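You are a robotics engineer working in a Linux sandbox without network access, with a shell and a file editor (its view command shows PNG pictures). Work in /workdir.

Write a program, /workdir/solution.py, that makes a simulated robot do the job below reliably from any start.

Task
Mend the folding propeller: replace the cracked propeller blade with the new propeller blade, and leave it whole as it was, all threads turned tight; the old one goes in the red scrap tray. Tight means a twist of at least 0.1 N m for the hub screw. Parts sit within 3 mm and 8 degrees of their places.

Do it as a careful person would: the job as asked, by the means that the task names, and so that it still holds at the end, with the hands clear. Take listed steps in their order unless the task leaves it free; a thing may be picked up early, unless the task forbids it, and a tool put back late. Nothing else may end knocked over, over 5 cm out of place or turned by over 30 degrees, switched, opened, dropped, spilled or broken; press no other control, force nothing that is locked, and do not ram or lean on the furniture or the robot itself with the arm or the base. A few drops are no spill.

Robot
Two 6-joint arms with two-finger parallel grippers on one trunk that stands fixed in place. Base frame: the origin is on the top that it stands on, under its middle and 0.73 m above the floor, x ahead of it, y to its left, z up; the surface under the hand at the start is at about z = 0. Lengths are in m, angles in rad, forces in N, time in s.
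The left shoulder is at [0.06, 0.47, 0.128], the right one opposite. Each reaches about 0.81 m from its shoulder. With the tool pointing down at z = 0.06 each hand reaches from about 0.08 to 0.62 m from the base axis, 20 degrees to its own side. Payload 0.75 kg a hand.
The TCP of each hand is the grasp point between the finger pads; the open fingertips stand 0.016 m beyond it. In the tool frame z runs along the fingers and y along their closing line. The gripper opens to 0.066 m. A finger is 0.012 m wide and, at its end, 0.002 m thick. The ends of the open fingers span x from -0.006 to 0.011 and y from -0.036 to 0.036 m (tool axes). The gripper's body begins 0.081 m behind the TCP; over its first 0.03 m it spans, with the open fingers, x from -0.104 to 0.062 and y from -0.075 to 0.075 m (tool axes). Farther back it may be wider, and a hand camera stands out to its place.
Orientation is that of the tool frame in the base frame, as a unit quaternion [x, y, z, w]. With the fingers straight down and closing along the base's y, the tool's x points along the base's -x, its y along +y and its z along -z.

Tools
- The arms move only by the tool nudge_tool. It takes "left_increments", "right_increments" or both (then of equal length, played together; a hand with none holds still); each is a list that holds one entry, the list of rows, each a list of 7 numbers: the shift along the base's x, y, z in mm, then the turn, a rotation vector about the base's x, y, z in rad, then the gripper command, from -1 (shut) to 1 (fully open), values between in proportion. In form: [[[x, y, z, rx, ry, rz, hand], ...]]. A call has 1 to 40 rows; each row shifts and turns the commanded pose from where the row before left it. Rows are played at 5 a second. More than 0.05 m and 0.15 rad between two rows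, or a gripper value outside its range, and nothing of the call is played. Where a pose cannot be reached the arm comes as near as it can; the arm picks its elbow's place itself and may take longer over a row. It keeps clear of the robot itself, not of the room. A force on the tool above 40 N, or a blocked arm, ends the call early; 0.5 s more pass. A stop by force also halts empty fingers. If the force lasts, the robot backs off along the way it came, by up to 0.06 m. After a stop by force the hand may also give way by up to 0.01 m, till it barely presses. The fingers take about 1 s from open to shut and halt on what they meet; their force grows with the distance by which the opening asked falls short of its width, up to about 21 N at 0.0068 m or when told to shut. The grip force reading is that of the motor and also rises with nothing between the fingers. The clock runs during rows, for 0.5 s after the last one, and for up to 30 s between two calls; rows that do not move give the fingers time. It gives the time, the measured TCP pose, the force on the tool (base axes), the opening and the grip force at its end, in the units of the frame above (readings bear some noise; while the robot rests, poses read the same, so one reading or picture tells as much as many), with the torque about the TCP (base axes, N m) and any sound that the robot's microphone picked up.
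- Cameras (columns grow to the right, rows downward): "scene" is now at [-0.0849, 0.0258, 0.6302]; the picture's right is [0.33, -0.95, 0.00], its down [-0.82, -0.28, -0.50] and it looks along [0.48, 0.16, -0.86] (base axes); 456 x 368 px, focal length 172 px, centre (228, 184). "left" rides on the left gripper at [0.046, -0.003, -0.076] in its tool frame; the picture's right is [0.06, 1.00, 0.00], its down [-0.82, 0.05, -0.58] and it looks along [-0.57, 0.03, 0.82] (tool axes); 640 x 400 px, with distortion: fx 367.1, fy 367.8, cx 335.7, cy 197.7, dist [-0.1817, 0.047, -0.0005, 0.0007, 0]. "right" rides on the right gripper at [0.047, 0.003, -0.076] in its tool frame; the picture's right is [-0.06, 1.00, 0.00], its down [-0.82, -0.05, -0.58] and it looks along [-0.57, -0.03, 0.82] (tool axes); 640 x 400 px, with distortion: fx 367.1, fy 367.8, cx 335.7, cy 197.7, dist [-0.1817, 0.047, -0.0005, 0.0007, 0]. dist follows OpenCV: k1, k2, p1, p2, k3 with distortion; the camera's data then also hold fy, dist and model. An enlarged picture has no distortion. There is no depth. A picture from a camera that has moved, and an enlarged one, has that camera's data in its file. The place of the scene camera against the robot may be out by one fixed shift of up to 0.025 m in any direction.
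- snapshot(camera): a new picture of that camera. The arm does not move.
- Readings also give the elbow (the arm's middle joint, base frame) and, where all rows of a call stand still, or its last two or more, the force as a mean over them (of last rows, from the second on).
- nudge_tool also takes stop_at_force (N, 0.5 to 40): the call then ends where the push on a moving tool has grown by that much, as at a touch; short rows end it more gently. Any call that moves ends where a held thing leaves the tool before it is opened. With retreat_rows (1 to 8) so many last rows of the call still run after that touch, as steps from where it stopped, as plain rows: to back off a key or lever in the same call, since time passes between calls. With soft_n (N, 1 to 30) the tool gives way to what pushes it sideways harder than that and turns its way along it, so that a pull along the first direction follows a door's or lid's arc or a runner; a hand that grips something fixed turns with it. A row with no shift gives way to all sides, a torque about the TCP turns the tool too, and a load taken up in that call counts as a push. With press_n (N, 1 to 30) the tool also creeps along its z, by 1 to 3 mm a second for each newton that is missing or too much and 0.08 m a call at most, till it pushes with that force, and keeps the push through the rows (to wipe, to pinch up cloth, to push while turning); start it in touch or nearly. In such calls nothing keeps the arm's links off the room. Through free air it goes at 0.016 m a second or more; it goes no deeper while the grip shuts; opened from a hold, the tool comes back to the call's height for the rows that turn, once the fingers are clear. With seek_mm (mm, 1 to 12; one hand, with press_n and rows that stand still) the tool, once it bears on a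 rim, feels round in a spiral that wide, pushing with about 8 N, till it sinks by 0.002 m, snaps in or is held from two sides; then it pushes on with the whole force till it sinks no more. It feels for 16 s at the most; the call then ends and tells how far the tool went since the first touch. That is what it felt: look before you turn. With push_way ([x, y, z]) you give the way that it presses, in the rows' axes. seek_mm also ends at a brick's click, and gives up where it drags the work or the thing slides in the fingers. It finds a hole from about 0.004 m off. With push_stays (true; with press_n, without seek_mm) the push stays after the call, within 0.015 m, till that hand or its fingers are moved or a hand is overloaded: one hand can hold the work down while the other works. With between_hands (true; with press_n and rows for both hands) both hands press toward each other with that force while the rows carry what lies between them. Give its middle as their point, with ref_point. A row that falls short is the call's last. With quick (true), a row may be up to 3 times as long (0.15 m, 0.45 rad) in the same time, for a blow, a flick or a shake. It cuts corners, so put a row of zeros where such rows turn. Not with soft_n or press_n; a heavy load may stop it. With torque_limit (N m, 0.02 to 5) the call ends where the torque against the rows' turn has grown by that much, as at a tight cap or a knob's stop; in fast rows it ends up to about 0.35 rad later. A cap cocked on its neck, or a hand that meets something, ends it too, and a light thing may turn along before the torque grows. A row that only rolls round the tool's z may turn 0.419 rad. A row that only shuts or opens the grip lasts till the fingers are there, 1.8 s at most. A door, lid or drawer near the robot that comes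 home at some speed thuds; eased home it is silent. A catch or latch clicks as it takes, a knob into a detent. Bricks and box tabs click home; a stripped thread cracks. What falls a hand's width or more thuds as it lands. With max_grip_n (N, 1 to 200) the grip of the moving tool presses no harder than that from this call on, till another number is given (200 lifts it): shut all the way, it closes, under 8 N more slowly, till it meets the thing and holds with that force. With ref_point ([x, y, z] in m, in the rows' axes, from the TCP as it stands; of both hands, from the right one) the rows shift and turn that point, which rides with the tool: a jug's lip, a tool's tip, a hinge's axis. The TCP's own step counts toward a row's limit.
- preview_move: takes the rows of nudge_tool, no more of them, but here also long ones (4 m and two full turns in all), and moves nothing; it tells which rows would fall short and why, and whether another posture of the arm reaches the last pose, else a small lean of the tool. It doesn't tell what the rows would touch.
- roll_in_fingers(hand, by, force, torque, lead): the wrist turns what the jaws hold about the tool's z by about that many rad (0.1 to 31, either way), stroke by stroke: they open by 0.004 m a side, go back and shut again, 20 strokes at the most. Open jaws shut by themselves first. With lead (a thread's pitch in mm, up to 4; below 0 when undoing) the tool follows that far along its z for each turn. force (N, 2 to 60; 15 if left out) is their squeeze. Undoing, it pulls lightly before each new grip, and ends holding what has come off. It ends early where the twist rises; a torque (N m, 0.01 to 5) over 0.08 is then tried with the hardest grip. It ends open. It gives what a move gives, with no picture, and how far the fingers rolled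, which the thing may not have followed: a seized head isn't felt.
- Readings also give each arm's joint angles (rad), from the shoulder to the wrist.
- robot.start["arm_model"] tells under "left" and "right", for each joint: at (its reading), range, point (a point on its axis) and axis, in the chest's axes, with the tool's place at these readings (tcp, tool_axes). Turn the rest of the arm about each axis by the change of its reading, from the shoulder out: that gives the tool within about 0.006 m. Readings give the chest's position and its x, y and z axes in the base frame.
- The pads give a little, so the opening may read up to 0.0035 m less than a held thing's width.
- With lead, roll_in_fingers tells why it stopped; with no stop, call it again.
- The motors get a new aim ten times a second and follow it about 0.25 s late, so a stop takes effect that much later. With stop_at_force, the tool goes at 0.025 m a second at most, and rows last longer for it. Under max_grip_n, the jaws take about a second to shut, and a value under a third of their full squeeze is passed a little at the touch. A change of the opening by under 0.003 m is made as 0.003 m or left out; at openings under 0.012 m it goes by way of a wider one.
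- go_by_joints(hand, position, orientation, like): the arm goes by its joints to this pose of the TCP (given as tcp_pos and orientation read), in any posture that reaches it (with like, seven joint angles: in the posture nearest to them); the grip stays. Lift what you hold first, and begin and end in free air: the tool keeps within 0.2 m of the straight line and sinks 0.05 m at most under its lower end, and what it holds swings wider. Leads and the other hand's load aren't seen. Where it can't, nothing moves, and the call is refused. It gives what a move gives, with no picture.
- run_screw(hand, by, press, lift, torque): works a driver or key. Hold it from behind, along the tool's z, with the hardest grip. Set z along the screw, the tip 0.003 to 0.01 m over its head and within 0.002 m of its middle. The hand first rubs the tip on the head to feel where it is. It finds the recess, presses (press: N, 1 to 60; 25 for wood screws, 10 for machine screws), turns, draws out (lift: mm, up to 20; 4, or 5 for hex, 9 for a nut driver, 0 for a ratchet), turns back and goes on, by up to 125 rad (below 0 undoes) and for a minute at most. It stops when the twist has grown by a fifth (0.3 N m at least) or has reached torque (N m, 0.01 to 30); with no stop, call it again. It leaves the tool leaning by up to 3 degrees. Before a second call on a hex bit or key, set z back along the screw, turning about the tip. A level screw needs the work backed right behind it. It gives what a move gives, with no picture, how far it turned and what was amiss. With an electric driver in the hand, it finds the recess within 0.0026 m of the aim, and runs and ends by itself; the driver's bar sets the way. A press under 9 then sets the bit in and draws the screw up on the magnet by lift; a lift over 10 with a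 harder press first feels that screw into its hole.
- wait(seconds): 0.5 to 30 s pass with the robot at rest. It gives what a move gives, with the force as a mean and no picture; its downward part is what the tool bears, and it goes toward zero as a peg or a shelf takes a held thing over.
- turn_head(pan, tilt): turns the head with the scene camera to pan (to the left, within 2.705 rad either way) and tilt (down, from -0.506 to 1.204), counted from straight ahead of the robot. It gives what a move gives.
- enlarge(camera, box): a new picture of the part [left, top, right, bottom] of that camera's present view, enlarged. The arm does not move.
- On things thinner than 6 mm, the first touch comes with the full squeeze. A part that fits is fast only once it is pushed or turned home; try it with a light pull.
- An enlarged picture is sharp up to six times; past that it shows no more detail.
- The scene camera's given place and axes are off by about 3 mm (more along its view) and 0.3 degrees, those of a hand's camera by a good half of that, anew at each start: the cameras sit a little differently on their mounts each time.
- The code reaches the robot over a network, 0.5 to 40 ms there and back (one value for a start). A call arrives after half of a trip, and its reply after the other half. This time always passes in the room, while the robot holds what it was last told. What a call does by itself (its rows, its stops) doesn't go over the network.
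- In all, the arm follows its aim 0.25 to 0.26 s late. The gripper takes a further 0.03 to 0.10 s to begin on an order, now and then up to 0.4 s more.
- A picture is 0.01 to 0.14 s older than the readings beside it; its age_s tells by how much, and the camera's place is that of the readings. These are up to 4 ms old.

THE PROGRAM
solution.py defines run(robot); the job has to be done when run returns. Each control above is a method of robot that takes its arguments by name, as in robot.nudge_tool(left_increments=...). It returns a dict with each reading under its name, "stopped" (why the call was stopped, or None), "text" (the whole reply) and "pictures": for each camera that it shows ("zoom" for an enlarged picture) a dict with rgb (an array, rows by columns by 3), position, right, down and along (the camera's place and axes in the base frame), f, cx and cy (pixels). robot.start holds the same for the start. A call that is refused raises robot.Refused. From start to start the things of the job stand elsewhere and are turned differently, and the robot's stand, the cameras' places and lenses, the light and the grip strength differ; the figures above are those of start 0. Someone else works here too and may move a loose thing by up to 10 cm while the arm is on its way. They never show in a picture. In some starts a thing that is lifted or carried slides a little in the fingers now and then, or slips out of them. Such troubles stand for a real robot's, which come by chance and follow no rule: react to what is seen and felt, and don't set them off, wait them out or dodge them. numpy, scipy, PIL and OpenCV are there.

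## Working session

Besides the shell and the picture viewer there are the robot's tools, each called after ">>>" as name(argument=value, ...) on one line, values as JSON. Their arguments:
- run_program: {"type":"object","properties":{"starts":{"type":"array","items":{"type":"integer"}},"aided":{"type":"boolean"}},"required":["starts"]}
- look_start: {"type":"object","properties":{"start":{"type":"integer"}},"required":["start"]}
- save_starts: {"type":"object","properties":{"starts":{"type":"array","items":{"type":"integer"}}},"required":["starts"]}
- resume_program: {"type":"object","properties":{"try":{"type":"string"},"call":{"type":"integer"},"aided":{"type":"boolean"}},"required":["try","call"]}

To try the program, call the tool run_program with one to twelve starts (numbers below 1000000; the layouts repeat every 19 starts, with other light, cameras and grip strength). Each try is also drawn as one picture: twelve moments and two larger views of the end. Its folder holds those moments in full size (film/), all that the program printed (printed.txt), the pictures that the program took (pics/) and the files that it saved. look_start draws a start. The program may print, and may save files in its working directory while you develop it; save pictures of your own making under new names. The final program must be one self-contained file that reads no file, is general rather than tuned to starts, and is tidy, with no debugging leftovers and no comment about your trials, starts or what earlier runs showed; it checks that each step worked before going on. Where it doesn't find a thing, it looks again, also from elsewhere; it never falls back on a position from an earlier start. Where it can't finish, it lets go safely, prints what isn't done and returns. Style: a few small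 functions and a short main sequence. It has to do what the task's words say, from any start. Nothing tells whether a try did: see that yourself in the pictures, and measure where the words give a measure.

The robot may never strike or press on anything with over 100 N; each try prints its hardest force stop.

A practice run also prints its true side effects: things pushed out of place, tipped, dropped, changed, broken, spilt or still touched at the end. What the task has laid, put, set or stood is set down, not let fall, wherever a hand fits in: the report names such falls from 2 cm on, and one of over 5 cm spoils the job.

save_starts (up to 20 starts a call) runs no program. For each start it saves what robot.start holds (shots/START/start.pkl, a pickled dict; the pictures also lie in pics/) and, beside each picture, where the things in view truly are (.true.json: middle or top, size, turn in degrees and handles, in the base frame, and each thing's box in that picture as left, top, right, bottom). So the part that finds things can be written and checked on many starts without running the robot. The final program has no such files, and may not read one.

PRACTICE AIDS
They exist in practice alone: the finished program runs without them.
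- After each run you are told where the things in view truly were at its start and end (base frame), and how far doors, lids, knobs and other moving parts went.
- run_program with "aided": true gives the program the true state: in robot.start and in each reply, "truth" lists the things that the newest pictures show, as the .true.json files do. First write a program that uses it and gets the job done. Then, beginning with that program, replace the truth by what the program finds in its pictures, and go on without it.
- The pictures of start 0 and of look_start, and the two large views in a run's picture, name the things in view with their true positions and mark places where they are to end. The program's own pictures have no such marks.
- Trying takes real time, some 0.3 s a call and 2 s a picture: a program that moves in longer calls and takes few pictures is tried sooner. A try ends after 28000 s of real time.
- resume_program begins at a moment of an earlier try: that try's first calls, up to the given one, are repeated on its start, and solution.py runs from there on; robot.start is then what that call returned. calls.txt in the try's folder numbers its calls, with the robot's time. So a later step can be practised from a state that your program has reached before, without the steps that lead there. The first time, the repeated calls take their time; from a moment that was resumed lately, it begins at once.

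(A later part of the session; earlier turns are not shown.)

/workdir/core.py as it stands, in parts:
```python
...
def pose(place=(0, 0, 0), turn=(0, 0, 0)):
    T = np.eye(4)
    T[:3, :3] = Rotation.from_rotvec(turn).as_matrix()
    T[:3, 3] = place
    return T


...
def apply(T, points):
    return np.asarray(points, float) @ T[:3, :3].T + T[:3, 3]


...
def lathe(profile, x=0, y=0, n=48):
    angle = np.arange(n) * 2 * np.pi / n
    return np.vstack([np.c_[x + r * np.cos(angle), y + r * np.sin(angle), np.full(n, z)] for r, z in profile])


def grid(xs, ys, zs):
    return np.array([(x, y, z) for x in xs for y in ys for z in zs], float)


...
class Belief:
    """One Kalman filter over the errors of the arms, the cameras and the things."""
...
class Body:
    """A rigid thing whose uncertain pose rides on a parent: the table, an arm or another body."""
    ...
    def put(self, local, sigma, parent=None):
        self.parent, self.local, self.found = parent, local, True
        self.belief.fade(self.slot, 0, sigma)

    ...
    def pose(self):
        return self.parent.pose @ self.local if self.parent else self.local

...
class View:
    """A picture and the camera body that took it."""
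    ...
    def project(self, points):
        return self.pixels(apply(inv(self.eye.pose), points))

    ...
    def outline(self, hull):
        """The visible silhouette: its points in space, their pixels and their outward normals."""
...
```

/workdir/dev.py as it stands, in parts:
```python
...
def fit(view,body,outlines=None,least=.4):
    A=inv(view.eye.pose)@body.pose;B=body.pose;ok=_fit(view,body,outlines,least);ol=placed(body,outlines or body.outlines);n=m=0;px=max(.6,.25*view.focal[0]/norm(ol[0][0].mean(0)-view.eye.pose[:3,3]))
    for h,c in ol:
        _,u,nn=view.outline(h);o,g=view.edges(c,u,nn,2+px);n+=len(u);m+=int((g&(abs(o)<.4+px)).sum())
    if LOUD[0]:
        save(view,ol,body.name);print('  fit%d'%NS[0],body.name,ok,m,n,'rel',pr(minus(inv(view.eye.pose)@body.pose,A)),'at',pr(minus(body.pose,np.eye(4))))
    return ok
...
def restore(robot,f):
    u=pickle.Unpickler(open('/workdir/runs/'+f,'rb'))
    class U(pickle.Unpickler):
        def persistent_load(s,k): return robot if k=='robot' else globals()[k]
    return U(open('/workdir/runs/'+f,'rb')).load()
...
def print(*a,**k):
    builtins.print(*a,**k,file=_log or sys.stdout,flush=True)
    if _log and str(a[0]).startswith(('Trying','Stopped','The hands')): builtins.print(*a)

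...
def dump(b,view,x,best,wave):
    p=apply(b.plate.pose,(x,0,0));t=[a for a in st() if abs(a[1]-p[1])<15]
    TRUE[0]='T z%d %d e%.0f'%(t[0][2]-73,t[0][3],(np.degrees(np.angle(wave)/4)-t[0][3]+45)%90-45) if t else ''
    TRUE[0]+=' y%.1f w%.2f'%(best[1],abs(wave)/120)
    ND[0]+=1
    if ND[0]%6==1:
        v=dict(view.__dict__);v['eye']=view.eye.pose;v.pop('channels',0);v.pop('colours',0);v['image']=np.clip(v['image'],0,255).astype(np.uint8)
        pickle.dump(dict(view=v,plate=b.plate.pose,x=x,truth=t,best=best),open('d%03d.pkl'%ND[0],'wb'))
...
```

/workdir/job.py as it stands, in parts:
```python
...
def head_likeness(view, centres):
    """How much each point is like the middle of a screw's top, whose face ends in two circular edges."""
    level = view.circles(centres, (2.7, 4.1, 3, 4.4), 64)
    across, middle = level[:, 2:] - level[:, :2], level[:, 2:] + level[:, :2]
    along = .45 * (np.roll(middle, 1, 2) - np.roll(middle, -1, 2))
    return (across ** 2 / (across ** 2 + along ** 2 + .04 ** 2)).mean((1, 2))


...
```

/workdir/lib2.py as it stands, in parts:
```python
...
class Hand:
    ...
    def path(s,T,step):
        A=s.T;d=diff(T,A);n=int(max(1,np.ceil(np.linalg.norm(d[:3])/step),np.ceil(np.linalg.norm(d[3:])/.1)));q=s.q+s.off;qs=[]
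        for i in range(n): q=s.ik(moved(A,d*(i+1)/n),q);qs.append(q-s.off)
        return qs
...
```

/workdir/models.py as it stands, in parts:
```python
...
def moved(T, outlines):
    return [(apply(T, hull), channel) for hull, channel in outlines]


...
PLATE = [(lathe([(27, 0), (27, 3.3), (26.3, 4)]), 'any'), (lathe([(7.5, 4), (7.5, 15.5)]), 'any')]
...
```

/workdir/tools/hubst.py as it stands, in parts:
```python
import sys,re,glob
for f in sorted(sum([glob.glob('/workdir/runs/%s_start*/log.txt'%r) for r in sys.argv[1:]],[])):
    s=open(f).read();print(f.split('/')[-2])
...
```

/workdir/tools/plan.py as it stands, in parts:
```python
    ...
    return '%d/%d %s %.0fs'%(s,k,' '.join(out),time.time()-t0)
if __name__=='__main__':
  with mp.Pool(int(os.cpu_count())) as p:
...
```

```bash
cd /workdir; sed -n 1,40p tools/off.py | cut -c1-200; for s in 124 133 130 125; do echo == $s; W=135 ./lg 109 $s '^  s ' | awk '{printf "%s/%s:%s/%s ", $2,$3,$5,$7} END{print ""}' | fold -w 220; done
```

```text
"""offline harness: from off import *"""
import json,glob,sys,os
OFF=1
exec(''.join(open('/workdir/'+f).read() for f in ('core.py','models.py','job.py','dev.py')))
def pic(f):
    d=json.load(open(f[:-4]+'.json'));d['rgb']=cv2.imread(f)[:,:,::-1].copy();return d
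def ortho(v,T,xs,ys,z,scale=4):
    X,Y=np.meshgrid(np.arange(*xs,1/scale),np.arange(*ys,1/scale)[::-1]);u=v.project(apply(T,np.dstack([X,Y,X*0+z]))).astype(np.float32)
    im=np.clip(cv2.remap(v.image,u[...,0],u[...,1],cv2.INTER_LINEAR)*1.3,0,255).astype(np.uint8)[:,:,::-1].copy()
    for x in range(int(np.ceil(xs[0]/10)*10),int(xs[1]),10):
        for y in range(int(np.ceil(ys[0]/5)*5),int(ys[1]),5): cv2.circle(im,(int((x-xs[0])*scale),int((ys[1]-y)*scale)),1,(0,255,255) if y else (255,0,255),-1)
        cv2.putText(im,str(x),(int((x-xs[0])*scale)-8,10),0,.33,(255,255,255))
    return im
== 124
-18/-1:0.18/0.1 -18/-1:0.34/0.4 -18/-1:0.51/0.4 -18/-1:0.69/0.7 -18/-1:0.85/1.0 -18/-1:1.02/1.2 -18/-1:1.20/1.3 -18/-1:1.36/1.5 -18/-1:1.53/1.6 -18/-1:1.71/1.8 -18/-1:1.87/1.9 -18/-1:2.04/2.1 -18/-1:2.21/2.5 -18/-1:2.38/
2.5 -18/-1:2.55/2.5 -18/-1:2.72/2.8 -18/-1:2.89/3.0 -18/-1:3.06/3.1 -18/-1:3.23/3.3 -18/-1:3.39/3.6 -18/-1:3.56/3.7 -18/-1:3.74/3.9 -18/-1:3.90/3.9 -18/-1:4.07/4.2 -18/-1:4.25/4.3 -18/-1:4.42/4.5 -18/-1:4.59/4.6 -18/-1:4
.76/5.1 -18/-1:4.92/4.9 -18/-1:5.09/5.2 -18/-1:5.26/5.4 -18/-1:5.44/5.5 -18/-1:5.60/5.8 -18/-1:5.77/6.0 -18/-1:5.94/6.1 -18/-1:6.11/5.4 -18/-1:6.29/5.2 -18/-1:6.48/5.2 18/-1:0.15/0.4 18/-1:0.29/-0.2 18/-1:0.44/0.6 18/-1:
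0.58/0.6 18/-1:0.72/0.6 18/-1:0.87/1.2 18/-1:1.02/0.7 18/-1:1.16/0.7 18/-1:1.30/0.6 18/-1:1.44/0.3 18/-1:1.59/0.6 18/-1:1.73/0.9 18/-1:1.87/1.6 18/-1:2.02/1.8 18/-1:2.16/1.9 18/-1:2.30/2.2 18/-1:2.45/2.1 18/-1:2.59/2.8 1
8/-1:2.74/2.5 18/-1:2.88/2.8 18/-1:3.02/3.1 18/-1:3.17/3.1 18/-1:3.31/3.3 18/-1:3.46/3.0 18/-1:3.60/3.1 18/-1:3.74/3.7 18/-1:3.88/3.7 18/-1:4.03/3.9 18/-1:4.17/3.9 18/-1:4.31/4.2 18/-1:4.45/4.2 18/-1:4.59/4.5 18/-1:4.74/
4.6 18/-1:4.88/4.8 18/-1:5.03/4.9 18/-1:5.16/4.9 18/-1:5.31/5.2 18/-1:5.45/5.2 18/-1:5.59/5.4 18/-1:5.73/5.5 18/-1:5.87/5.7 18/-1:6.02/5.5 18/-1:6.17/5.2 18/-1:6.31/5.1 18/-1:6.46/4.9 -18/1:5.82/6.3 -18/1:5.66/6.0 -18/1:
5.48/5.8 -18/1:5.31/5.7 -18/1:5.15/5.4 -18/1:4.98/5.4 -18/1:4.80/5.2 -18/1:4.64/4.9 -18/1:4.46/4.6 -18/1:4.29/4.6 -18/1:4.12/4.5 -18/1:3.95/3.4 -18/1:3.78/3.4 -18/1:3.61/3.3 -18/1:3.44/3.0 -18/1:3.26/4.0 -18/1:3.08/3.7 -
18/1:2.92/3.4 -18/1:2.74/3.6 -18/1:2.57/3.4 -18/1:2.40/3.1 -18/1:2.23/3.6 -18/1:2.06/3.7 -18/1:1.89/3.3 -18/1:1.72/3.1 -18/1:1.54/3.0 -18/1:1.37/2.8 -18/1:1.20/2.7 -18/1:1.02/2.5 -18/1:0.86/2.1 -18/1:0.68/2.1 -18/1:0.51/
1.9 -18/1:0.33/1.9 -18/1:0.16/0.7 -18/1:-0.01/0.3 -18/1:-0.19/-0.9 -18/1:-0.33/-0.9 -18/1:-0.35/-0.9 -18/1:-0.37/-0.9 -18/1:-0.38/-0.9 18/1:5.64/3.4 18/1:5.50/3.6 18/1:5.30/3.1 18/1:5.15/3.0 18/1:5.00/3.1 18/1:4.86/2.8 1
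8/1:4.70/2.5 18/1:4.40/2.2 18/1:4.25/2.1 18/1:4.10/1.9 18/1:3.80/1.6 18/1:3.65/1.8 18/1:3.50/1.5 18/1:3.35/1.2 18/1:3.21/1.2 18/1:3.05/0.9 18/1:2.75/0.6 18/1:2.59/0.9 18/1:2.45/0.4 18/1:2.30/0.4 18/1:2.19/0.1 18/1:2.04/0
.1 18/1:1.90/-0.0 18/1:1.75/-0.2 18/1:1.59/-0.3 18/1:1.44/-0.6 18/1:1.30/-0.8 18/1:1.16/-0.8 18/1:1.01/-1.1 18/1:0.80/-1.4 18/1:0.65/-1.4 18/1:0.51/-1.5 18/1:0.36/-1.7 18/1:0.22/-1.7 18/1:0.06/-1.8 18/1:-0.09/-1.8 18/1:-
0.25/-2.0 18/1:-0.39/-2.0 18/1:-0.53/-2.0 18/1:-0.73/-2.0 18/1:-0.80/-1.8 18/1:-0.81/-1.7 18/1:-0.77/0.3 
== 133
-18/-1:0.18/0.3 -18/-1:0.34/0.4 -18/-1:0.52/0.4 -18/-1:0.68/0.7 -18/-1:0.84/0.7 -18/-1:1.01/1.2 -18/-1:1.18/1.3 -18/-1:1.36/1.3 -18/-1:1.53/1.6 -18/-1:1.71/1.8 -18/-1:1.87/1.9 -18/-1:2.04/2.1 -18/-1:2.22/2.2 -18/-1:2.38/
2.5 -18/-1:2.55/2.5 -18/-1:2.73/2.8 -18/-1:2.90/3.0 -18/-1:3.06/3.1 -18/-1:3.24/3.3 -18/-1:3.40/3.6 -18/-1:3.57/3.7 -18/-1:3.75/3.7 -18/-1:3.92/3.9 -18/-1:4.08/4.2 -18/-1:4.26/4.3 -18/-1:4.43/4.3 -18/-1:4.61/4.9 -18/-1:4
.78/4.9 -18/-1:4.96/5.1 -18/-1:5.11/5.2 -18/-1:5.29/5.2 -18/-1:5.46/5.7 -18/-1:5.63/5.7 -18/-1:5.80/6.0 -18/-1:5.98/6.0 -18/-1:6.13/6.4 -18/-1:6.30/5.8 -18/-1:6.47/5.4 18/-1:0.14/0.1 18/-1:0.27/0.3 18/-1:0.41/0.6 18/-1:0
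.53/1.6 18/-1:0.66/1.8 18/-1:0.79/1.6 18/-1:0.92/2.2 18/-1:1.06/2.2 18/-1:1.18/1.9 18/-1:1.31/1.2 18/-1:1.44/2.2 18/-1:1.57/2.5 18/-1:1.71/2.7 18/-1:1.83/3.0 18/-1:1.96/3.1 18/-1:2.09/3.1 18/-1:2.23/3.1 18/-1:2.36/3.6 18
/-1:2.49/3.3 18/-1:2.62/3.3 18/-1:2.76/3.6 18/-1:2.89/3.0 18/-1:3.02/2.8 18/-1:3.14/3.0 18/-1:3.28/3.4 18/-1:3.41/4.0 18/-1:3.54/4.0 18/-1:3.67/4.2 18/-1:3.80/4.3 18/-1:3.93/4.3 18/-1:4.06/4.5 18/-1:4.19/4.6 18/-1:4.32/5
.4 18/-1:4.45/5.4 18/-1:4.58/5.7 18/-1:4.71/5.7 18/-1:4.84/5.7 18/-1:4.97/5.8 18/-1:5.10/6.3 18/-1:5.24/6.3 18/-1:5.36/5.8 18/-1:5.50/6.0 18/-1:5.63/5.8 18/-1:5.76/6.0 18/-1:5.89/6.0 18/-1:6.03/6.3 18/-1:6.15/5.7 18/-1:6
.29/5.7 18/-1:6.42/5.7 -18/1:5.86/6.3 -18/1:5.67/6.1 -18/1:5.49/6.0 -18/1:5.32/6.0 -18/1:5.15/5.5 -18/1:4.97/5.4 -18/1:4.79/5.4 -18/1:4.62/5.2 -18/1:4.45/4.9 -18/1:4.27/5.1 -18/1:4.11/4.8 -18/1:3.93/4.5 -18/1:3.76/4.6 -1
8/1:3.58/3.1 -18/1:3.42/2.8 -18/1:3.24/2.7 -18/1:3.06/2.5 -18/1:2.90/2.5 -18/1:2.72/2.4 -18/1:2.55/2.1 -18/1:2.39/2.5 -18/1:2.22/2.8 -18/1:2.04/2.7 -18/1:1.88/2.5 -18/1:1.71/2.5 -18/1:1.54/1.9 -18/1:1.37/1.8 -18/1:1.19/1
.6 -18/1:1.02/1.3 -18/1:0.86/1.2 -18/1:0.68/0.9 -18/1:0.50/0.7 -18/1:0.33/0.4 -18/1:0.15/-0.9 -18/1:-0.02/-0.8 -18/1:-0.03/-0.9 -18/1:-0.10/-0.9 -18/1:-0.11/-0.8 -18/1:-0.11/-0.9 -18/1:-0.14/-0.9 18/1:5.66/3.3 18/1:5.34/
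3.0 18/1:4.99/2.7 18/1:4.87/2.8 18/1:4.72/2.7 18/1:4.55/2.4 18/1:4.40/2.2 18/1:4.25/2.1 18/1:4.10/1.9 18/1:4.08/1.9 18/1:3.95/1.8 18/1:3.81/1.9 18/1:3.65/1.6 18/1:3.52/1.6 18/1:3.35/1.2 18/1:3.21/1.2 18/1:3.05/0.9 18/1:2
.91/0.9 18/1:2.75/0.6 18/1:2.62/0.7 18/1:2.63/0.6 18/1:2.50/0.6 18/1:2.45/0.3 18/1:2.29/0.1 18/1:2.16/0.3 18/1:2.02/-0.0 18/1:1.88/0.1 18/1:1.74/-0.2 18/1:1.62/-0.5 18/1:1.51/-0.6 18/1:1.51/-0.5 18/1:1.38/-0.5 18/1:1.27/
-0.6 18/1:1.14/-0.8 18/1:1.06/-1.1 18/1:1.06/-0.8 18/1:1.01/-0.9 18/1:0.88/-1.1 18/1:0.76/-1.4 18/1:0.63/-1.2 18/1:0.50/-1.5 18/1:0.41/2.2 18/1:0.26/2.1 18/1:0.14/1.9 18/1:-0.02/1.9 18/1:-0.17/-1.4 18/1:-0.31/-1.7 18/1:-
0.44/-2.0 18/1:-0.58/-2.0 18/1:-0.76/-2.0 18/1:-0.85/-2.0 18/1:-0.87/-2.0 18/1:-0.94/-2.0 18/1:-1.09/0.4 18/1:-1.20/-2.0 18/1:-1.21/-2.0 
== 130
-18/-1:0.19/0.3 -18/-1:0.35/0.6 -18/-1:0.52/0.7 -18/-1:0.69/0.7 -18/-1:0.86/1.0 -18/-1:1.03/1.2 -18/-1:1.20/1.2 -18/-1:1.37/1.5 -18/-1:1.54/1.6 -18/-1:1.71/1.9 -18/-1:1.88/2.1 -18/-1:2.05/2.1 -18/-1:2.22/2.4 -18/-1:2.38/
2.4 -18/-1:2.56/2.8 -18/-1:2.73/2.8 -18/-1:2.90/3.0 -18/-1:3.06/3.3 -18/-1:3.24/3.1 -18/-1:3.41/3.4 -18/-1:3.57/3.7 -18/-1:3.74/3.9 -18/-1:3.92/3.9 -18/-1:4.08/4.3 -18/-1:4.26/4.5 -18/-1:4.43/4.3 -18/-1:4.60/4.8 -18/-1:4
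.76/4.9 -18/-1:4.94/4.9 -18/-1:5.10/5.2 -18/-1:5.28/5.2 -18/-1:5.46/5.7 -18/-1:5.62/5.8 -18/-1:5.79/6.1 -18/-1:5.97/6.1 -18/-1:6.13/5.4 -18/-1:6.32/5.4 -18/-1:6.50/5.4 18/-1:0.16/0.1 18/-1:0.32/-0.3 18/-1:0.49/-0.3 18/-1
:0.66/1.9 18/-1:0.82/2.1 18/-1:0.98/2.2 18/-1:1.15/2.5 18/-1:1.31/2.7 18/-1:1.46/2.8 18/-1:1.63/2.2 18/-1:1.79/1.5 18/-1:1.95/3.4 18/-1:2.11/3.4 18/-1:2.28/3.4 18/-1:2.44/3.6 18/-1:2.60/3.9 18/-1:2.77/2.7 18/-1:2.93/4.2 
18/-1:3.09/4.3 18/-1:3.26/4.8 18/-1:3.42/4.2 18/-1:3.58/4.8 18/-1:3.75/5.1 18/-1:3.91/4.6 18/-1:4.07/4.6 18/-1:4.23/4.9 18/-1:4.39/4.8 18/-1:4.55/5.5 18/-1:4.71/5.7 18/-1:4.87/5.8 18/-1:5.03/6.0 18/-1:5.20/6.1 18/-1:5.36
/6.3 18/-1:5.53/6.3 18/-1:5.69/6.4 18/-1:5.85/7.0 18/-1:6.01/6.9 18/-1:6.18/6.1 18/-1:6.35/6.0 -18/1:5.83/7.2 -18/1:5.66/6.9 -18/1:5.48/6.9 -18/1:5.30/6.6 -18/1:5.14/6.4 -18/1:4.96/6.4 -18/1:4.78/6.3 -18/1:4.62/5.7 -18/1
:4.45/6.0 -18/1:4.27/5.8 -18/1:4.10/5.4 -18/1:3.93/2.4 -18/1:3.75/4.5 -18/1:3.58/3.6 -18/1:3.42/3.1 -18/1:3.23/2.4 -18/1:3.05/2.2 -18/1:2.89/3.6 -18/1:2.72/4.2 -18/1:2.54/4.0 -18/1:2.38/3.6 -18/1:2.21/3.6 -18/1:2.03/3.4 
-18/1:1.87/3.1 -18/1:1.70/3.0 -18/1:1.52/2.7 -18/1:1.36/2.4 -18/1:1.18/-0.9 -18/1:1.01/-0.9 -18/1:0.84/-0.9 -18/1:0.67/-1.2 -18/1:0.50/-1.2 -18/1:0.32/-1.5 -18/1:0.15/0.3 -18/1:-0.03/-0.8 -18/1:-0.03/-0.9 -18/1:-0.14/-1.
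4 -18/1:-0.14/-0.8 -18/1:-0.14/-0.8 -18/1:-0.35/-0.9 -18/1:-0.51/-1.4 -18/1:-0.53/-1.1 -18/1:-0.52/-1.5 -18/1:-0.53/-0.9 18/1:5.81/6.6 18/1:5.62/6.4 18/1:5.46/6.1 18/1:5.28/6.1 18/1:5.08/5.8 18/1:4.90/5.7 18/1:4.77/5.5 1
8/1:4.59/5.4 18/1:4.43/5.2 18/1:4.25/5.1 18/1:4.10/4.6 18/1:3.91/4.8 18/1:3.78/4.6 18/1:3.60/4.2 18/1:3.43/4.2 18/1:3.27/3.9 18/1:3.10/3.7 18/1:2.93/3.7 18/1:2.78/3.6 18/1:2.61/3.4 18/1:2.42/3.3 18/1:2.28/3.0 18/1:2.10/2
.7 18/1:1.93/2.5 18/1:1.78/2.4 18/1:1.60/2.2 18/1:1.43/2.2 18/1:1.27/1.9 18/1:1.09/1.6 18/1:0.91/1.3 18/1:0.77/1.3 18/1:0.60/1.3 18/1:0.42/1.0 18/1:0.27/1.0 18/1:0.10/0.7 18/1:-0.03/0.7 18/1:-0.03/0.7 18/1:-0.09/0.6 18/1
:-0.09/0.6 18/1:-0.11/-2.0 18/1:-0.14/0.4 
== 125
-18/-1:0.18/0.3 -18/-1:0.35/0.4 -18/-1:0.52/0.7 -18/-1:0.69/0.7 -18/-1:0.86/0.9 -18/-1:1.02/1.2 -18/-1:1.19/1.0 -18/-1:1.37/1.6 -18/-1:1.54/1.8 -18/-1:1.71/1.6 -18/-1:1.88/1.9 -18/-1:2.05/2.1 -18/-1:2.22/2.2 -18/-1:2.39/
2.2 -18/-1:2.56/2.7 -18/-1:2.72/2.7 -18/-1:2.89/3.0 -18/-1:3.06/3.1 -18/-1:3.22/3.3 -18/-1:3.39/3.6 -18/-1:3.56/3.7 -18/-1:3.73/3.9 -18/-1:3.90/3.9 -18/-1:4.07/4.2 -18/-1:4.23/4.3 -18/-1:4.40/4.3 -18/-1:4.57/4.6 -18/-1:4
.74/4.8 -18/-1:4.91/4.8 -18/-1:5.09/5.2 -18/-1:5.25/5.2 -18/-1:5.43/5.4 -18/-1:5.59/5.5 -18/-1:5.75/5.8 -18/-1:5.92/5.8 -18/-1:6.10/5.8 -18/-1:6.28/5.5 -18/-1:6.45/5.2 18/-1:0.15/0.6 18/-1:0.30/0.7 18/-1:0.46/0.3 18/-1:0
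.61/0.7 18/-1:0.76/0.6 18/-1:0.92/0.4 18/-1:1.07/1.0 18/-1:1.23/0.4 18/-1:1.37/0.7 18/-1:1.53/0.7 18/-1:1.68/0.9 18/-1:1.83/0.9 18/-1:1.98/1.2 18/-1:2.13/1.2 18/-1:2.28/3.1 18/-1:2.43/3.0 18/-1:2.58/3.3 18/-1:2.73/3.7 18
/-1:2.88/4.3 18/-1:3.03/4.3 18/-1:3.18/4.3 18/-1:3.33/4.3 18/-1:3.48/4.6 18/-1:3.63/5.1 18/-1:3.78/4.9 18/-1:3.93/5.4 18/-1:4.08/5.4 18/-1:4.23/5.4 18/-1:4.38/5.8 18/-1:4.53/5.7 18/-1:4.68/5.8 18/-1:4.83/6.0 18/-1:4.98/6
.0 18/-1:5.13/6.4 18/-1:5.28/6.6 18/-1:5.42/6.9 18/-1:5.57/5.5 18/-1:5.72/5.8 18/-1:5.87/5.1 18/-1:6.02/4.9 18/-1:6.18/4.6 18/-1:6.35/5.2 18/-1:6.51/5.4 -18/1:5.83/5.5 -18/1:5.67/5.4 -18/1:5.49/5.4 -18/1:5.31/5.1 -18/1:5
.15/4.6 -18/1:4.98/4.5 -18/1:4.80/4.2 -18/1:4.63/4.8 -18/1:4.47/4.8 -18/1:4.29/4.5 -18/1:4.13/4.3 -18/1:3.96/4.2 -18/1:3.78/3.9 -18/1:3.61/4.0 -18/1:3.43/3.7 -18/1:3.26/3.4 -18/1:3.09/3.4 -18/1:2.93/3.4 -18/1:2.75/2.8 -1
8/1:2.58/2.7 -18/1:2.42/3.9 -18/1:2.25/3.7 -18/1:2.08/3.1 -18/1:1.91/2.8 -18/1:1.74/3.1 -18/1:1.56/3.0 -18/1:1.40/3.0 -18/1:1.23/2.2 -18/1:1.05/2.1 -18/1:0.89/1.8 -18/1:0.73/1.6 -18/1:0.55/1.6 -18/1:0.37/1.5 -18/1:0.20/0
.6 -18/1:0.02/0.4 -18/1:-0.16/-0.3 -18/1:-0.32/-0.8 -18/1:-0.42/-0.9 -18/1:-0.42/-0.9 -18/1:-0.42/-0.9 -18/1:-0.41/-0.9 18/1:5.92/7.0 18/1:5.76/6.7 18/1:5.59/6.6 18/1:5.44/6.6 18/1:5.27/6.3 18/1:5.12/6.3 18/1:4.96/6.1 18
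/1:4.79/5.8 18/1:4.62/5.7 18/1:4.46/5.7 18/1:4.30/5.2 18/1:4.14/5.2 18/1:3.97/4.9 18/1:3.81/4.9 18/1:3.64/4.8 18/1:3.46/4.5 18/1:3.30/4.2 18/1:3.13/4.3 18/1:2.96/4.0 18/1:2.78/3.7 18/1:2.62/3.7 18/1:2.46/3.6 18/1:2.30/3.
3 18/1:2.13/3.1 18/1:1.96/3.1 18/1:1.78/3.0 18/1:1.62/2.7 18/1:1.46/2.7 18/1:1.30/2.2 18/1:1.14/2.2 18/1:0.98/2.2 18/1:0.82/2.1 18/1:0.67/1.6 18/1:0.51/1.8 18/1:0.36/1.3 18/1:0.20/1.3 18/1:0.04/1.3 18/1:-0.11/1.2 18/1:-0
.25/1.2 18/1:-0.25/1.3 18/1:-0.27/1.3 18/1:-0.28/1.2 
```

```bash
mkdir -p /tmp/w; cd /tmp/w; cat > ov.py <<'EOF'
import sys;sys.path.insert(0,'/workdir/tools')
exec(open('/workdir/tools/off.py').read())
def load(f):
    d=pickle.load(open(f,'rb'));v=View.__new__(View);v.__dict__.update(d['view']);v.eye=SimpleNamespace(pose=v.eye);v.image=v.image.astype(np.float32);return d,v
if __name__=='__main__':
  ims=[]
  for f in sys.argv[2:]:
    d,v=load('/workdir/runs/'+f);im=np.clip(v.image*1.5,0,255).astype(np.uint8)[:,:,::-1].copy();im[v.clear==0]//=2
    for hull,_ in moved(d['plate'],PLATE):
        for p in v.outline(hull)[1]: cv2.circle(im,tuple(int(a) for a in p),1,(0,0,255),-1)
    for p in v.project(apply(d['plate'],d['best']+lathe([(4.25,0)],n=30))): cv2.circle(im,tuple(int(a) for a in p),1,(0,255,0),-1)
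    cv2.putText(im,f[-17:]+' h%.1f'%(d['best'][2]-8),(5,18),0,.6,(0,255,255),2);ims.append(cv2.resize(im,(560,350)))
  while len(ims)%3: ims.append(ims[0]*0)
  cv2.imwrite(sys.argv[1],np.vstack([np.hstack(ims[i:i+3]) for i in range(0,len(ims),3)]))
EOF
python ov.py a.png 109_start124/d{007,055,091,103,121,127,145,163,169}.pkl
```

```text
(no output)
```

View /tmp/w/a.png

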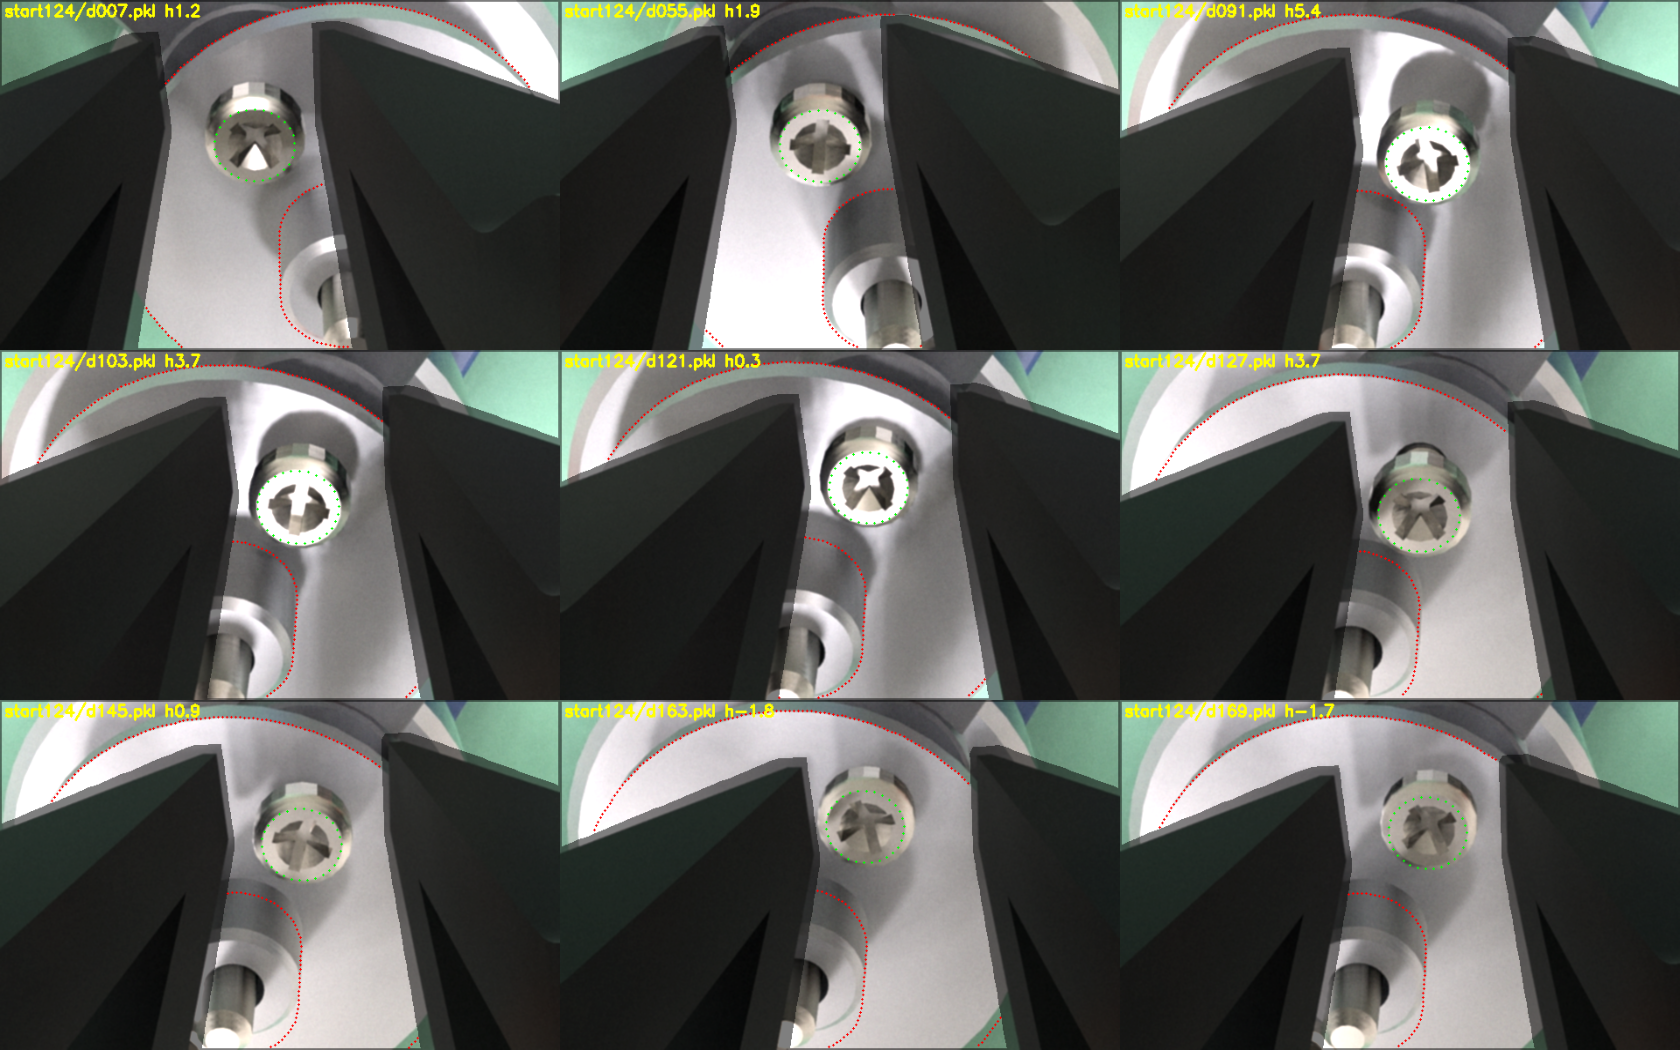

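```bash
cd /tmp/w; cat > ev.py <<'EOF'
exec(open('ov.py').read().split("if __name__")[0])
import re,multiprocessing as mp
LOUD[0]=0
def cases(run):
    out=[]
    for folder in sorted(glob.glob('/workdir/runs/%s_start*'%run)):
        L=[(int(m[1]),int(m[2]),float(m[3]),float(m[4])) for m in re.finditer(r'^  s (-?\d+) (-?\d) out (\S+) h (\S+)',open(folder+'/log.txt').read(),re.M)]
        for f in sorted(glob.glob(folder+'/d[0-9]*.pkl')):
            k=int(f[-7:-4]);d=pickle.load(open(f,'rb'))
            if 'best' not in d: continue
            for j in range(1,9):
                i=k-1-j
                if 0<=i<len(L) and L[i][0]==d['x'] and abs(L[i][3]-(d['best'][2]-8))<.06:
                    out.append((f,L[i][2],L[i][1]));break
    return out
TOP=(lathe([(26.3,4)]),'any');TOP2=(lathe([(27,3.3)]),'any');BT=(lathe([(6.9,15.5)]),'any');BT2=(lathe([(7.5,15.)]),'any')
SETS=dict(now=PLATE,top=PLATE+[TOP],top2=PLATE+[TOP2],top3=PLATE+[TOP,TOP2],boss=PLATE[1:],boss2=[PLATE[1],BT],all=PLATE+[TOP2,BT])
def one(c):
    f,out,way=c;d,v=load(f);rng=np.random.default_rng(0);res={}
    for name,ol in SETS.items():
        hs=[]
        for sh in (-1.2,1.2):
            b=Belief();p=Body(b,'p',ol);eye=Body(b);eye.put(v.eye.pose,np.zeros(6));w=copy(v);w.eye=eye
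            p.put(d['plate']@pose((sh,0,0)),(1,1,.5,.004,.004,.004));fit(w,p,least=.15)
            cs=grid([d['x']],np.arange(-1.5,1.6,.25),np.arange(4,17.5,.25));lk=head_likeness(w,apply(p.pose,cs));hs.append(cs[lk.argmax()][2]-8)
        res[name]=hs
    return f,out,way,d['x'],d['best'][2]-8,res
if __name__=='__main__':
    C=(cases('109')+cases('105'))[::2];print(len(C))
    with mp.Pool(os.cpu_count()) as P: R=P.map(one,C)
    pickle.dump(R,open('ev.pkl','wb'))
    R=[r for r in R if r[1]<5.8]
    e=np.array([r[4]-max(r[1],0) for r in R]);print('run',np.percentile(e,[1,5,25,50,75,95,99]).round(1))
    for n in SETS:
        e=np.array([np.array(r[5][n])-max(r[1],0) for r in R]);print(n,np.percentile(e,[1,5,25,50,75,95,99]).round(1),'bimodal %.2f'%np.mean(np.abs(e[:,0]-e[:,1])>1))
EOF
nproc; time OMP_NUM_THREADS=1 OPENBLAS_NUM_THREADS=1 python ev.py
```

```text
2
337
run [-2.  -1.  -0.   0.2  0.9  1.3  1.5]
now [-2.1 -1.  -0.1  0.2  0.9  1.4  1.5] bimodal 0.00
top [-2.1 -0.9 -0.   0.6  1.2  4.6  5.6] bimodal 0.37
top2 [-1.  -0.8 -0.1  0.2  0.9  1.4  3.2] bimodal 0.07
top3 [-1.  -0.8 -0.   0.5  1.   4.2  4.7] bimodal 0.27
boss [-4.7 -0.9  0.2  0.8  1.5  6.3  7.2] bimodal 0.35
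boss2 [-3.5 -1.9 -0.2  1.2  2.   2.9  3.8] bimodal 0.35
all [-1.  -0.8 -0.1  0.3  0.9  2.2  3.2] bimodal 0.13
real	5m12.051s
user	9m1.422s
sys	0m46.810s
```

```bash
cd /workdir; for s in 130 127 132; do echo == $s; W=135 ./lg 109 $s '^  s .* 1 out|!!' | grep -v ' P0 ' | cut -c1-135; done; for s in $(seq 125 135); do echo -n "$s: "; grep -E '^  s .* 1 out' runs/109_start$s/log.txt | grep -v ' P0 ' | awk '{if($2!=p){printf " | "};p=$2; printf "%s ", $9}'; echo; done
```

```text
== 130
 !! right t56.5 pop
 s -18 1 out 0.15 h 0.3 sh 0.97 P3 [0.3 0.1 0.5] [-0.1 1.6 0.5] gap 9.9 9.9 y-0.2 w0.22 L0.89 F1
 s -18 1 out -0.03 h -0.8 sh 1.03 P3 [-1.5 -1.2 1.4] [-0.9 0.8 1.4] gap 9.7 9.7 y0.1 w0.25 L0.87 F1
 s -18 1 out -0.03 h -0.9 sh -0.01 P3 [-0.3 -0.7 1.2] [-2.5 -0.9 1.5] gap 9.9 8.7 y0.3 w0.23 L0.87 F0
 s -18 1 out -0.14 h -1.4 sh 0.66 P5 [-0.5 -0.4 0.1] [-0.5 1.1 0.2] gap 9.9 9.7 y-0.2 w0.16 L0.42 F2
 s -18 1 out -0.14 h -0.8 sh -0.05 P3 [-1.2 -1.4 0.2] [0.2 0.7 0.2] gap 9.9 9.7 y0.4 w0.19 L0.86 F1
 s -18 1 out -0.14 h -0.8 sh 0.03 P5 [-0.8 -0.5 0.3] [-0.8 0.8 0.3] gap 9.9 9.7 y0.5 w0.17 L0.85 F0
 s -18 1 out -0.35 h -0.9 sh 1.16 P7 [-0. 0.3 0.1] [-0.4 1.7 0.4] gap 9.9 9.9 y-0.2 w0.06 L0.44 F1
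 s -18 1 out -0.51 h -1.4 sh 0.93 P3 [-0.8 -0.1 -0.3] [ 0.3 0.5 -0.3] gap 9.7 9.9 y1.4 w0.06 L0.47 F1
 s -18 1 out -0.53 h -1.1 sh 0.10 P3 [-0.3 -0.6 -0.9] [ 0. 1.4 -0.2] gap 9.7 9.9 y1.1 w0.07 L0.44 F-1
 s -18 1 out -0.52 h -1.5 sh -0.05 P5 [ 0.3 -0.1 -0.1] [-0.2 0.8 -0.7] gap 9.7 9.9 y1.3 w0.06 L0.46 F-2
 s -18 1 out -0.53 h -0.9 sh 0.09 P7 [-0. 0.1 0.2] [ 0.4 1.1 -0.5] gap 9.7 9.7 y1.0 w0.08 L0.46 F-3
 s 18 1 out 0.27 h 1.0 sh 0.87 P3 [-0.1 -0. 0.3] [ 0.2 -1.6 0.5] gap 9.7 9.7 y0.7 w0.17 L0.67 F-2
 s 18 1 out 0.10 h 0.7 sh 1.05 P3 [-0.1 0.6 1.2] [ 0.8 -1.5 0.8] gap 9.7 9.7 y0.8 w0.17 L0.59 F2
 s 18 1 out -0.03 h 0.7 sh 0.76 P3 [0.4 0.2 1.1] [-0. -1.7 1.1] gap 9.9 9.7 y0.8 w0.18 L0.60 F4
 s 18 1 out -0.03 h 0.7 sh 0.03 P3 [-0.1 -0.2 0.9] [-0.1 -1.6 1.5] gap 9.9 9.4 y0.7 w0.18 L0.61 F0
 s 18 1 out -0.09 h 0.6 sh 0.36 P5 [-0.5 0.1 -0. ] [ 0.1 -1.1 -0. ] gap 9.7 9.9 y0.8 w0.11 L0.64 F-1
 s 18 1 out -0.09 h 0.6 sh -0.01 P3 [ 0.8 -0.6 1.2] [ 0.5 -2. 1.2] gap 9.7 9.4 y0.7 w0.12 L0.67 F-4
 s 18 1 out -0.11 h -2.0 sh 0.13 P5 [0.2 0.7 0.5] [ 0.3 -1.1 -0.1] gap 9.7 9.7 y0.6 w0.10 L0.48 F-2
 s 18 1 out -0.14 h 0.4 sh 0.17 P7 [ 1.6 0.8 -0.5] [ 0. 0.6 -0.5] gap 9.7 9.7 y0.7 w0.15 L0.68 F-3
 !! right t1399.2 snap
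== 127
 !! right t54.6 pop
 !! right t293.0 stopped in row 4 (right hand): the held thing left the tool; the commanded pose is now the measured one 
 s -18 1 out 0.23 h 0.3 sh 0.94 P3 [ 0. -0.3 0.8] [-1.5 0.7 0.5] gap 9.7 9.7 y0.2 w0.20 L0.85 F-1
 s -18 1 out 0.05 h -0.3 sh 0.98 P3 [0.1 0.2 1.3] [-0.9 1.5 1. ] gap 9.7 9.7 y0.3 w0.25 L0.85 F-4
 s -18 1 out -0.11 h -0.9 sh 0.92 P3 [0.2 0.2 1. ] [-0.3 0.5 0.4] gap 9.7 9.9 y0.5 w0.20 L0.84 F-2
 s -18 1 out -0.17 h -0.9 sh 0.36 P3 [-0.1 0.1 0.4] [-1.6 0.9 0.4] gap 9.7 9.5 y0.7 w0.24 L0.83 F1
 s -18 1 out -0.18 h -0.9 sh 0.04 P3 [0.1 0.5 0.6] [-1. 1. 0.2] gap 9.9 9.7 y0.6 w0.24 L0.84 F-2
 s -18 1 out -0.19 h -0.9 sh 0.06 P5 [0.5 0.4 0.1] [-0.5 1.5 0.8] gap 9.9 9.7 y0.7 w0.24 L0.84 F-2
 s -18 1 out -0.20 h -0.8 sh 0.04 P7 [1. 1.8 0.1] [0.4 2.9 1.1] gap 9.9 9.7 y0.6 w0.25 L0.83 F-1
 s 18 1 out 0.22 h 1.5 sh 1.06 P3 [-0.1 -1.9 0.4] [ 0.8 -3.2 0.4] gap 9.7 9.7 y0.4 w0.18 L0.63 F-4
 s 18 1 out 0.04 h 1.2 sh 1.03 P3 [-1. -0.4 0.8] [ 0.6 -0.8 0.6] gap 9.7 9.7 y0.4 w0.20 L0.64 F-2
 s 18 1 out -0.10 h 1.3 sh 0.80 P3 [ 0.5 -0.3 -0.1] [ 0.9 -0.9 0. ] gap 9.9 9.7 y0.3 w0.20 L0.66 F-1
 s 18 1 out -0.15 h 1.0 sh 0.32 P3 [ 0. -0. 0.5] [ 1. -0.6 0.1] gap 9.9 9.9 y0.4 w0.12 L0.62 F-1
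 s 18 1 out -0.16 h 1.2 sh 0.03 P3 [-0.5 0.2 -0.1] [ 0.7 -1.1 -0.3] gap 9.7 9.7 y0.4 w0.13 L0.65 F-3
 s 18 1 out -0.18 h 1.3 sh 0.14 P5 [ 0.5 0.7 -0.3] [ 1.2 -0.3 0.4] gap 9.7 9.7 y0.4 w0.16 L0.61 F-2
 s 18 1 out -0.19 h 1.2 sh 0.03 P7 [2. 0.8 0.7] [1.9 0. 0.5] gap 9.7 9.7 y0.3 w0.18 L0.61 F1
 !! right t1361.2 snap
== 132
 !! right t58.2 pop
 s -18 1 out 0.17 h 0.3 sh 0.97 P3 [-0.2 0.4 0.4] [-0.8 1.5 1.3] gap 9.5 9.5 y0.0 w0.19 L0.84 F1
 s -18 1 out -0.00 h 1.2 sh 0.99 P3 [-0.1 -0.6 0.6] [-0.9 1. 0.6] gap 9.9 9.9 y-0.1 w0.23 L0.85 F-1
 s -18 1 out -0.18 h -1.1 sh 1.00 P3 [0.7 0.7 0.9] [-1.1 2. 0.9] gap 9.5 9.5 y0.6 w0.23 L0.83 F-2
 s -18 1 out -0.28 h -0.9 sh 0.60 P3 [0. 0.3 1.4] [-0.7 1.4 1.4] gap 9.5 9.5 y0.7 w0.21 L0.83 F-3
 s -18 1 out -0.29 h -0.9 sh 0.03 P3 [-0.2 -0.3 1.2] [-0.8 0.7 1.2] gap 9.5 9.5 y0.7 w0.21 L0.83 F0
 s -18 1 out -0.36 h -0.9 sh 0.43 P5 [0.7 0.3 0.5] [-0.9 1.9 1.3] gap 9.5 9.9 y0.6 w0.19 L0.85 F-2
 s -18 1 out -0.36 h -1.1 sh 0.01 P3 [-0.5 -0.6 0. ] [-0.6 1.3 0.6] gap 9.5 9.9 y0.7 w0.19 L0.83 F-3
 s -18 1 out -0.38 h -0.9 sh 0.11 P5 [-0.3 0.4 0.9] [-0.5 1.5 0.9] gap 9.5 9.9 y0.7 w0.20 L0.83 F-2
 s -18 1 out -0.40 h -0.9 sh 0.08 P7 [ 0.6 -0. 0.3] [-1. 1.3 1.2] gap 9.5 9.5 y0.7 w0.21 L0.83 F-2
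 !! right t1248.1 stopped in row 5 (right hand): the held thing left the tool; the commanded pose is now the measured one 
 s 18 1 out 0.98 h 2.2 sh 1.02 P5 [0.8 1.5 0.4] [ 1.1 -0.1 0.7] gap 9.5 9.5 y0.6 w0.17 L0.60 F-1
 s 18 1 out 0.30 h 1.5 sh 0.27 P3 [1.7 2. 1.1] [-3. 4.1 1.5] gap 0.0 0.0 y0.5 w0.18 L0.54 F-2
 s 18 1 out 0.13 h 1.3 sh 1.06 P5 [0.7 1.1 0.2] [ 1.1 -0.7 0.2] gap 9.9 9.9 y0.5 w0.14 L0.66 F-3
 s 18 1 out -0.01 h 1.0 sh 0.93 P3 [0.2 0.7 0.1] [ 0.9 -0.6 0.7] gap 9.5 9.5 y0.6 w0.12 L0.63 F1
 s 18 1 out -0.17 h 1.5 sh 1.02 P3 [ 0.8 -0. -0.1] [ 0.8 -1.6 -0.1] gap 9.5 9.5 y0.5 w0.17 L0.61 F-2
 s 18 1 out -0.21 h 1.3 sh 0.27 P3 [-0.3 0.3 0.2] [ 1.4 -0.2 0.2] gap 9.5 9.5 y0.5 w0.17 L0.65 F-0
 s 18 1 out -0.23 h 1.3 sh 0.12 P5 [0.6 0.4 0.1] [ 1.5 -0.7 0.4] gap 9.9 9.5 y0.6 w0.17 L0.63 F-1
 s 18 1 out -0.23 h 1.2 sh 0.02 P7 [ 0.3 0.4 -0.5] [1.3 0.5 0.2] gap 9.5 9.5 y0.4 w0.16 L0.62 F1
 !! right t1418.9 snap
125:  | 0.97 1.07 1.01 0.92 0.54 -0.01 -0.00 -0.01  | 1.01 0.99 1.00 0.84 0.01 0.16 0.07 
126:  | 0.99 1.00 0.54 0.32 0.12 0.04 0.05  | -0.06 1.06 1.18 0.92 1.06 0.74 0.00 0.39 0.02 0.11 0.03 
127:  | 0.94 0.98 0.92 0.36 0.04 0.06 0.04  | 1.06 1.03 0.80 0.32 0.03 0.14 0.03 
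128:  | 0.97 1.01 1.01 0.89 0.21 0.41 0.01 0.05 0.08  | 0.91 1.02 0.98 0.56 0.01 0.07 0.08 
129:  | 0.95 0.99 0.87 0.39 0.17 0.03 0.04  | 0.94 1.09 0.96 1.07 0.85 -0.00 0.60 0.28 -0.03 0.07 
130:  | 0.97 1.03 -0.01 0.66 -0.05 0.03 1.16 0.93 0.10 -0.05 0.09  | 0.87 1.05 0.76 0.03 0.36 -0.01 0.13 0.17 
131:  | 0.95 0.94 0.50 0.31 0.04 0.07 -0.00  | 1.00 0.99 1.02 0.67 0.08 0.04 0.08 
132:  | 0.97 0.99 1.00 0.60 0.03 0.43 0.01 0.11 0.08  | 1.02 0.27 1.06 0.93 1.02 0.27 0.12 0.02 
133:  | 1.02 0.98 0.06 0.36 0.06 -0.00 0.18  | 1.17 0.95 0.38 1.11 0.91 1.16 1.11 1.01 1.00 1.00 1.34 0.62 0.14 0.55 1.12 0.74 0.09 
134:  | 0.96 1.05 0.88 0.05 0.13 0.04  | 0.96 1.07 0.72 0.57 0.40 0.14 0.21 0.11 
135:  | 1.02 1.00 0.80 0.43 0.14 -0.02 0.10  | 1.01 1.08 0.87 1.07 0.20 0.32 0.13 0.11 0.15 
```

```bash
cd /tmp/w; cat > ev2.py <<'EOF'
exec(open('ev.py').read().split("TOP=")[0])
def one(c):
    f,out,way=c;d,v=load(f);o=np.arange(-3.5,3.6,.14)
    cs=grid(d['x']+o,o,[8+np.clip(out,0,5.7)]);t=time.time();lk=head_likeness(v,apply(d['plate'],cs));b=cs[lk.argmax()]
    far=norm(cs-b,axis=1)>1.2
    return f[14:],d['x'],out,lk.max(),lk[far].max(),b[0]-d['x'],b[1],time.time()-t
import time
if __name__=='__main__':
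    C=(cases('109')+cases('105'));C=[c for i,c in enumerate(C) if i%2 or c[1]<.3];print(len(C))
    with mp.Pool(2) as P: R=P.map(one,C)
    A=np.array([r[1:] for r in R])
    for x in (-18,18):
        a=A[A[:,0]==x]
        for k,n in ((2,'best'),(3,'second'),(4,'dx'),(5,'dy'),(6,'t')): print(x,n,np.percentile(a[:,k],[0,1,5,50,95,99,100]).round(2))
    for r in sorted(R,key=lambda r:r[3]-r[4])[:8]: print(r[0],np.round(r[1:],2))
EOF
time OMP_NUM_THREADS=1 OPENBLAS_NUM_THREADS=1 python ev2.py
```

```text
375
-18 best [0.62 0.62 0.63 0.82 0.87 0.88 0.88]
-18 second [0.43 0.43 0.44 0.47 0.52 0.53 0.54]
-18 dx [-1.82 -0.64 -0.42  0.    0.7   0.7   0.84]
-18 dy [-0.56 -0.46 -0.28  0.    0.42  0.6   0.7 ]
-18 t [0.06 0.07 0.07 0.08 0.09 0.17 0.18]
18 best [0.53 0.55 0.58 0.67 0.76 0.78 0.81]
18 second [0.37 0.39 0.41 0.45 0.48 0.49 0.51]
18 dx [-0.84 -0.7  -0.7  -0.28  0.56  1.12  1.26]
18 dy [-0.56 -0.42 -0.28  0.14  0.56  0.98  0.98]
18 t [0.06 0.06 0.07 0.08 0.09 0.19 0.21]
109_start126/d025.pkl [-18.     4.06   0.63   0.54   0.     0.     0.08]
109_start125/d139.pkl [18.    3.81  0.55  0.46 -0.7   0.14  0.09]
105_start112/d169.pkl [18.    0.21  0.56  0.46 -0.14  0.28  0.08]
105_start112/d175.pkl [18.   -0.13  0.55  0.45 -0.14  0.28  0.08]
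109_start130/d145.pkl [18.    2.61  0.58  0.48 -0.42  0.56  0.09]
109_start129/d019.pkl [-18.     3.07   0.63   0.52   0.     0.     0.08]
105_start119/d163.pkl [18.    0.99  0.62  0.51 -0.14  0.42  0.07]
109_start134/d139.pkl [18.    3.9   0.59  0.47 -0.14  0.14  0.09]
real	0m17.928s
user	0m28.853s
sys	0m3.583s
```

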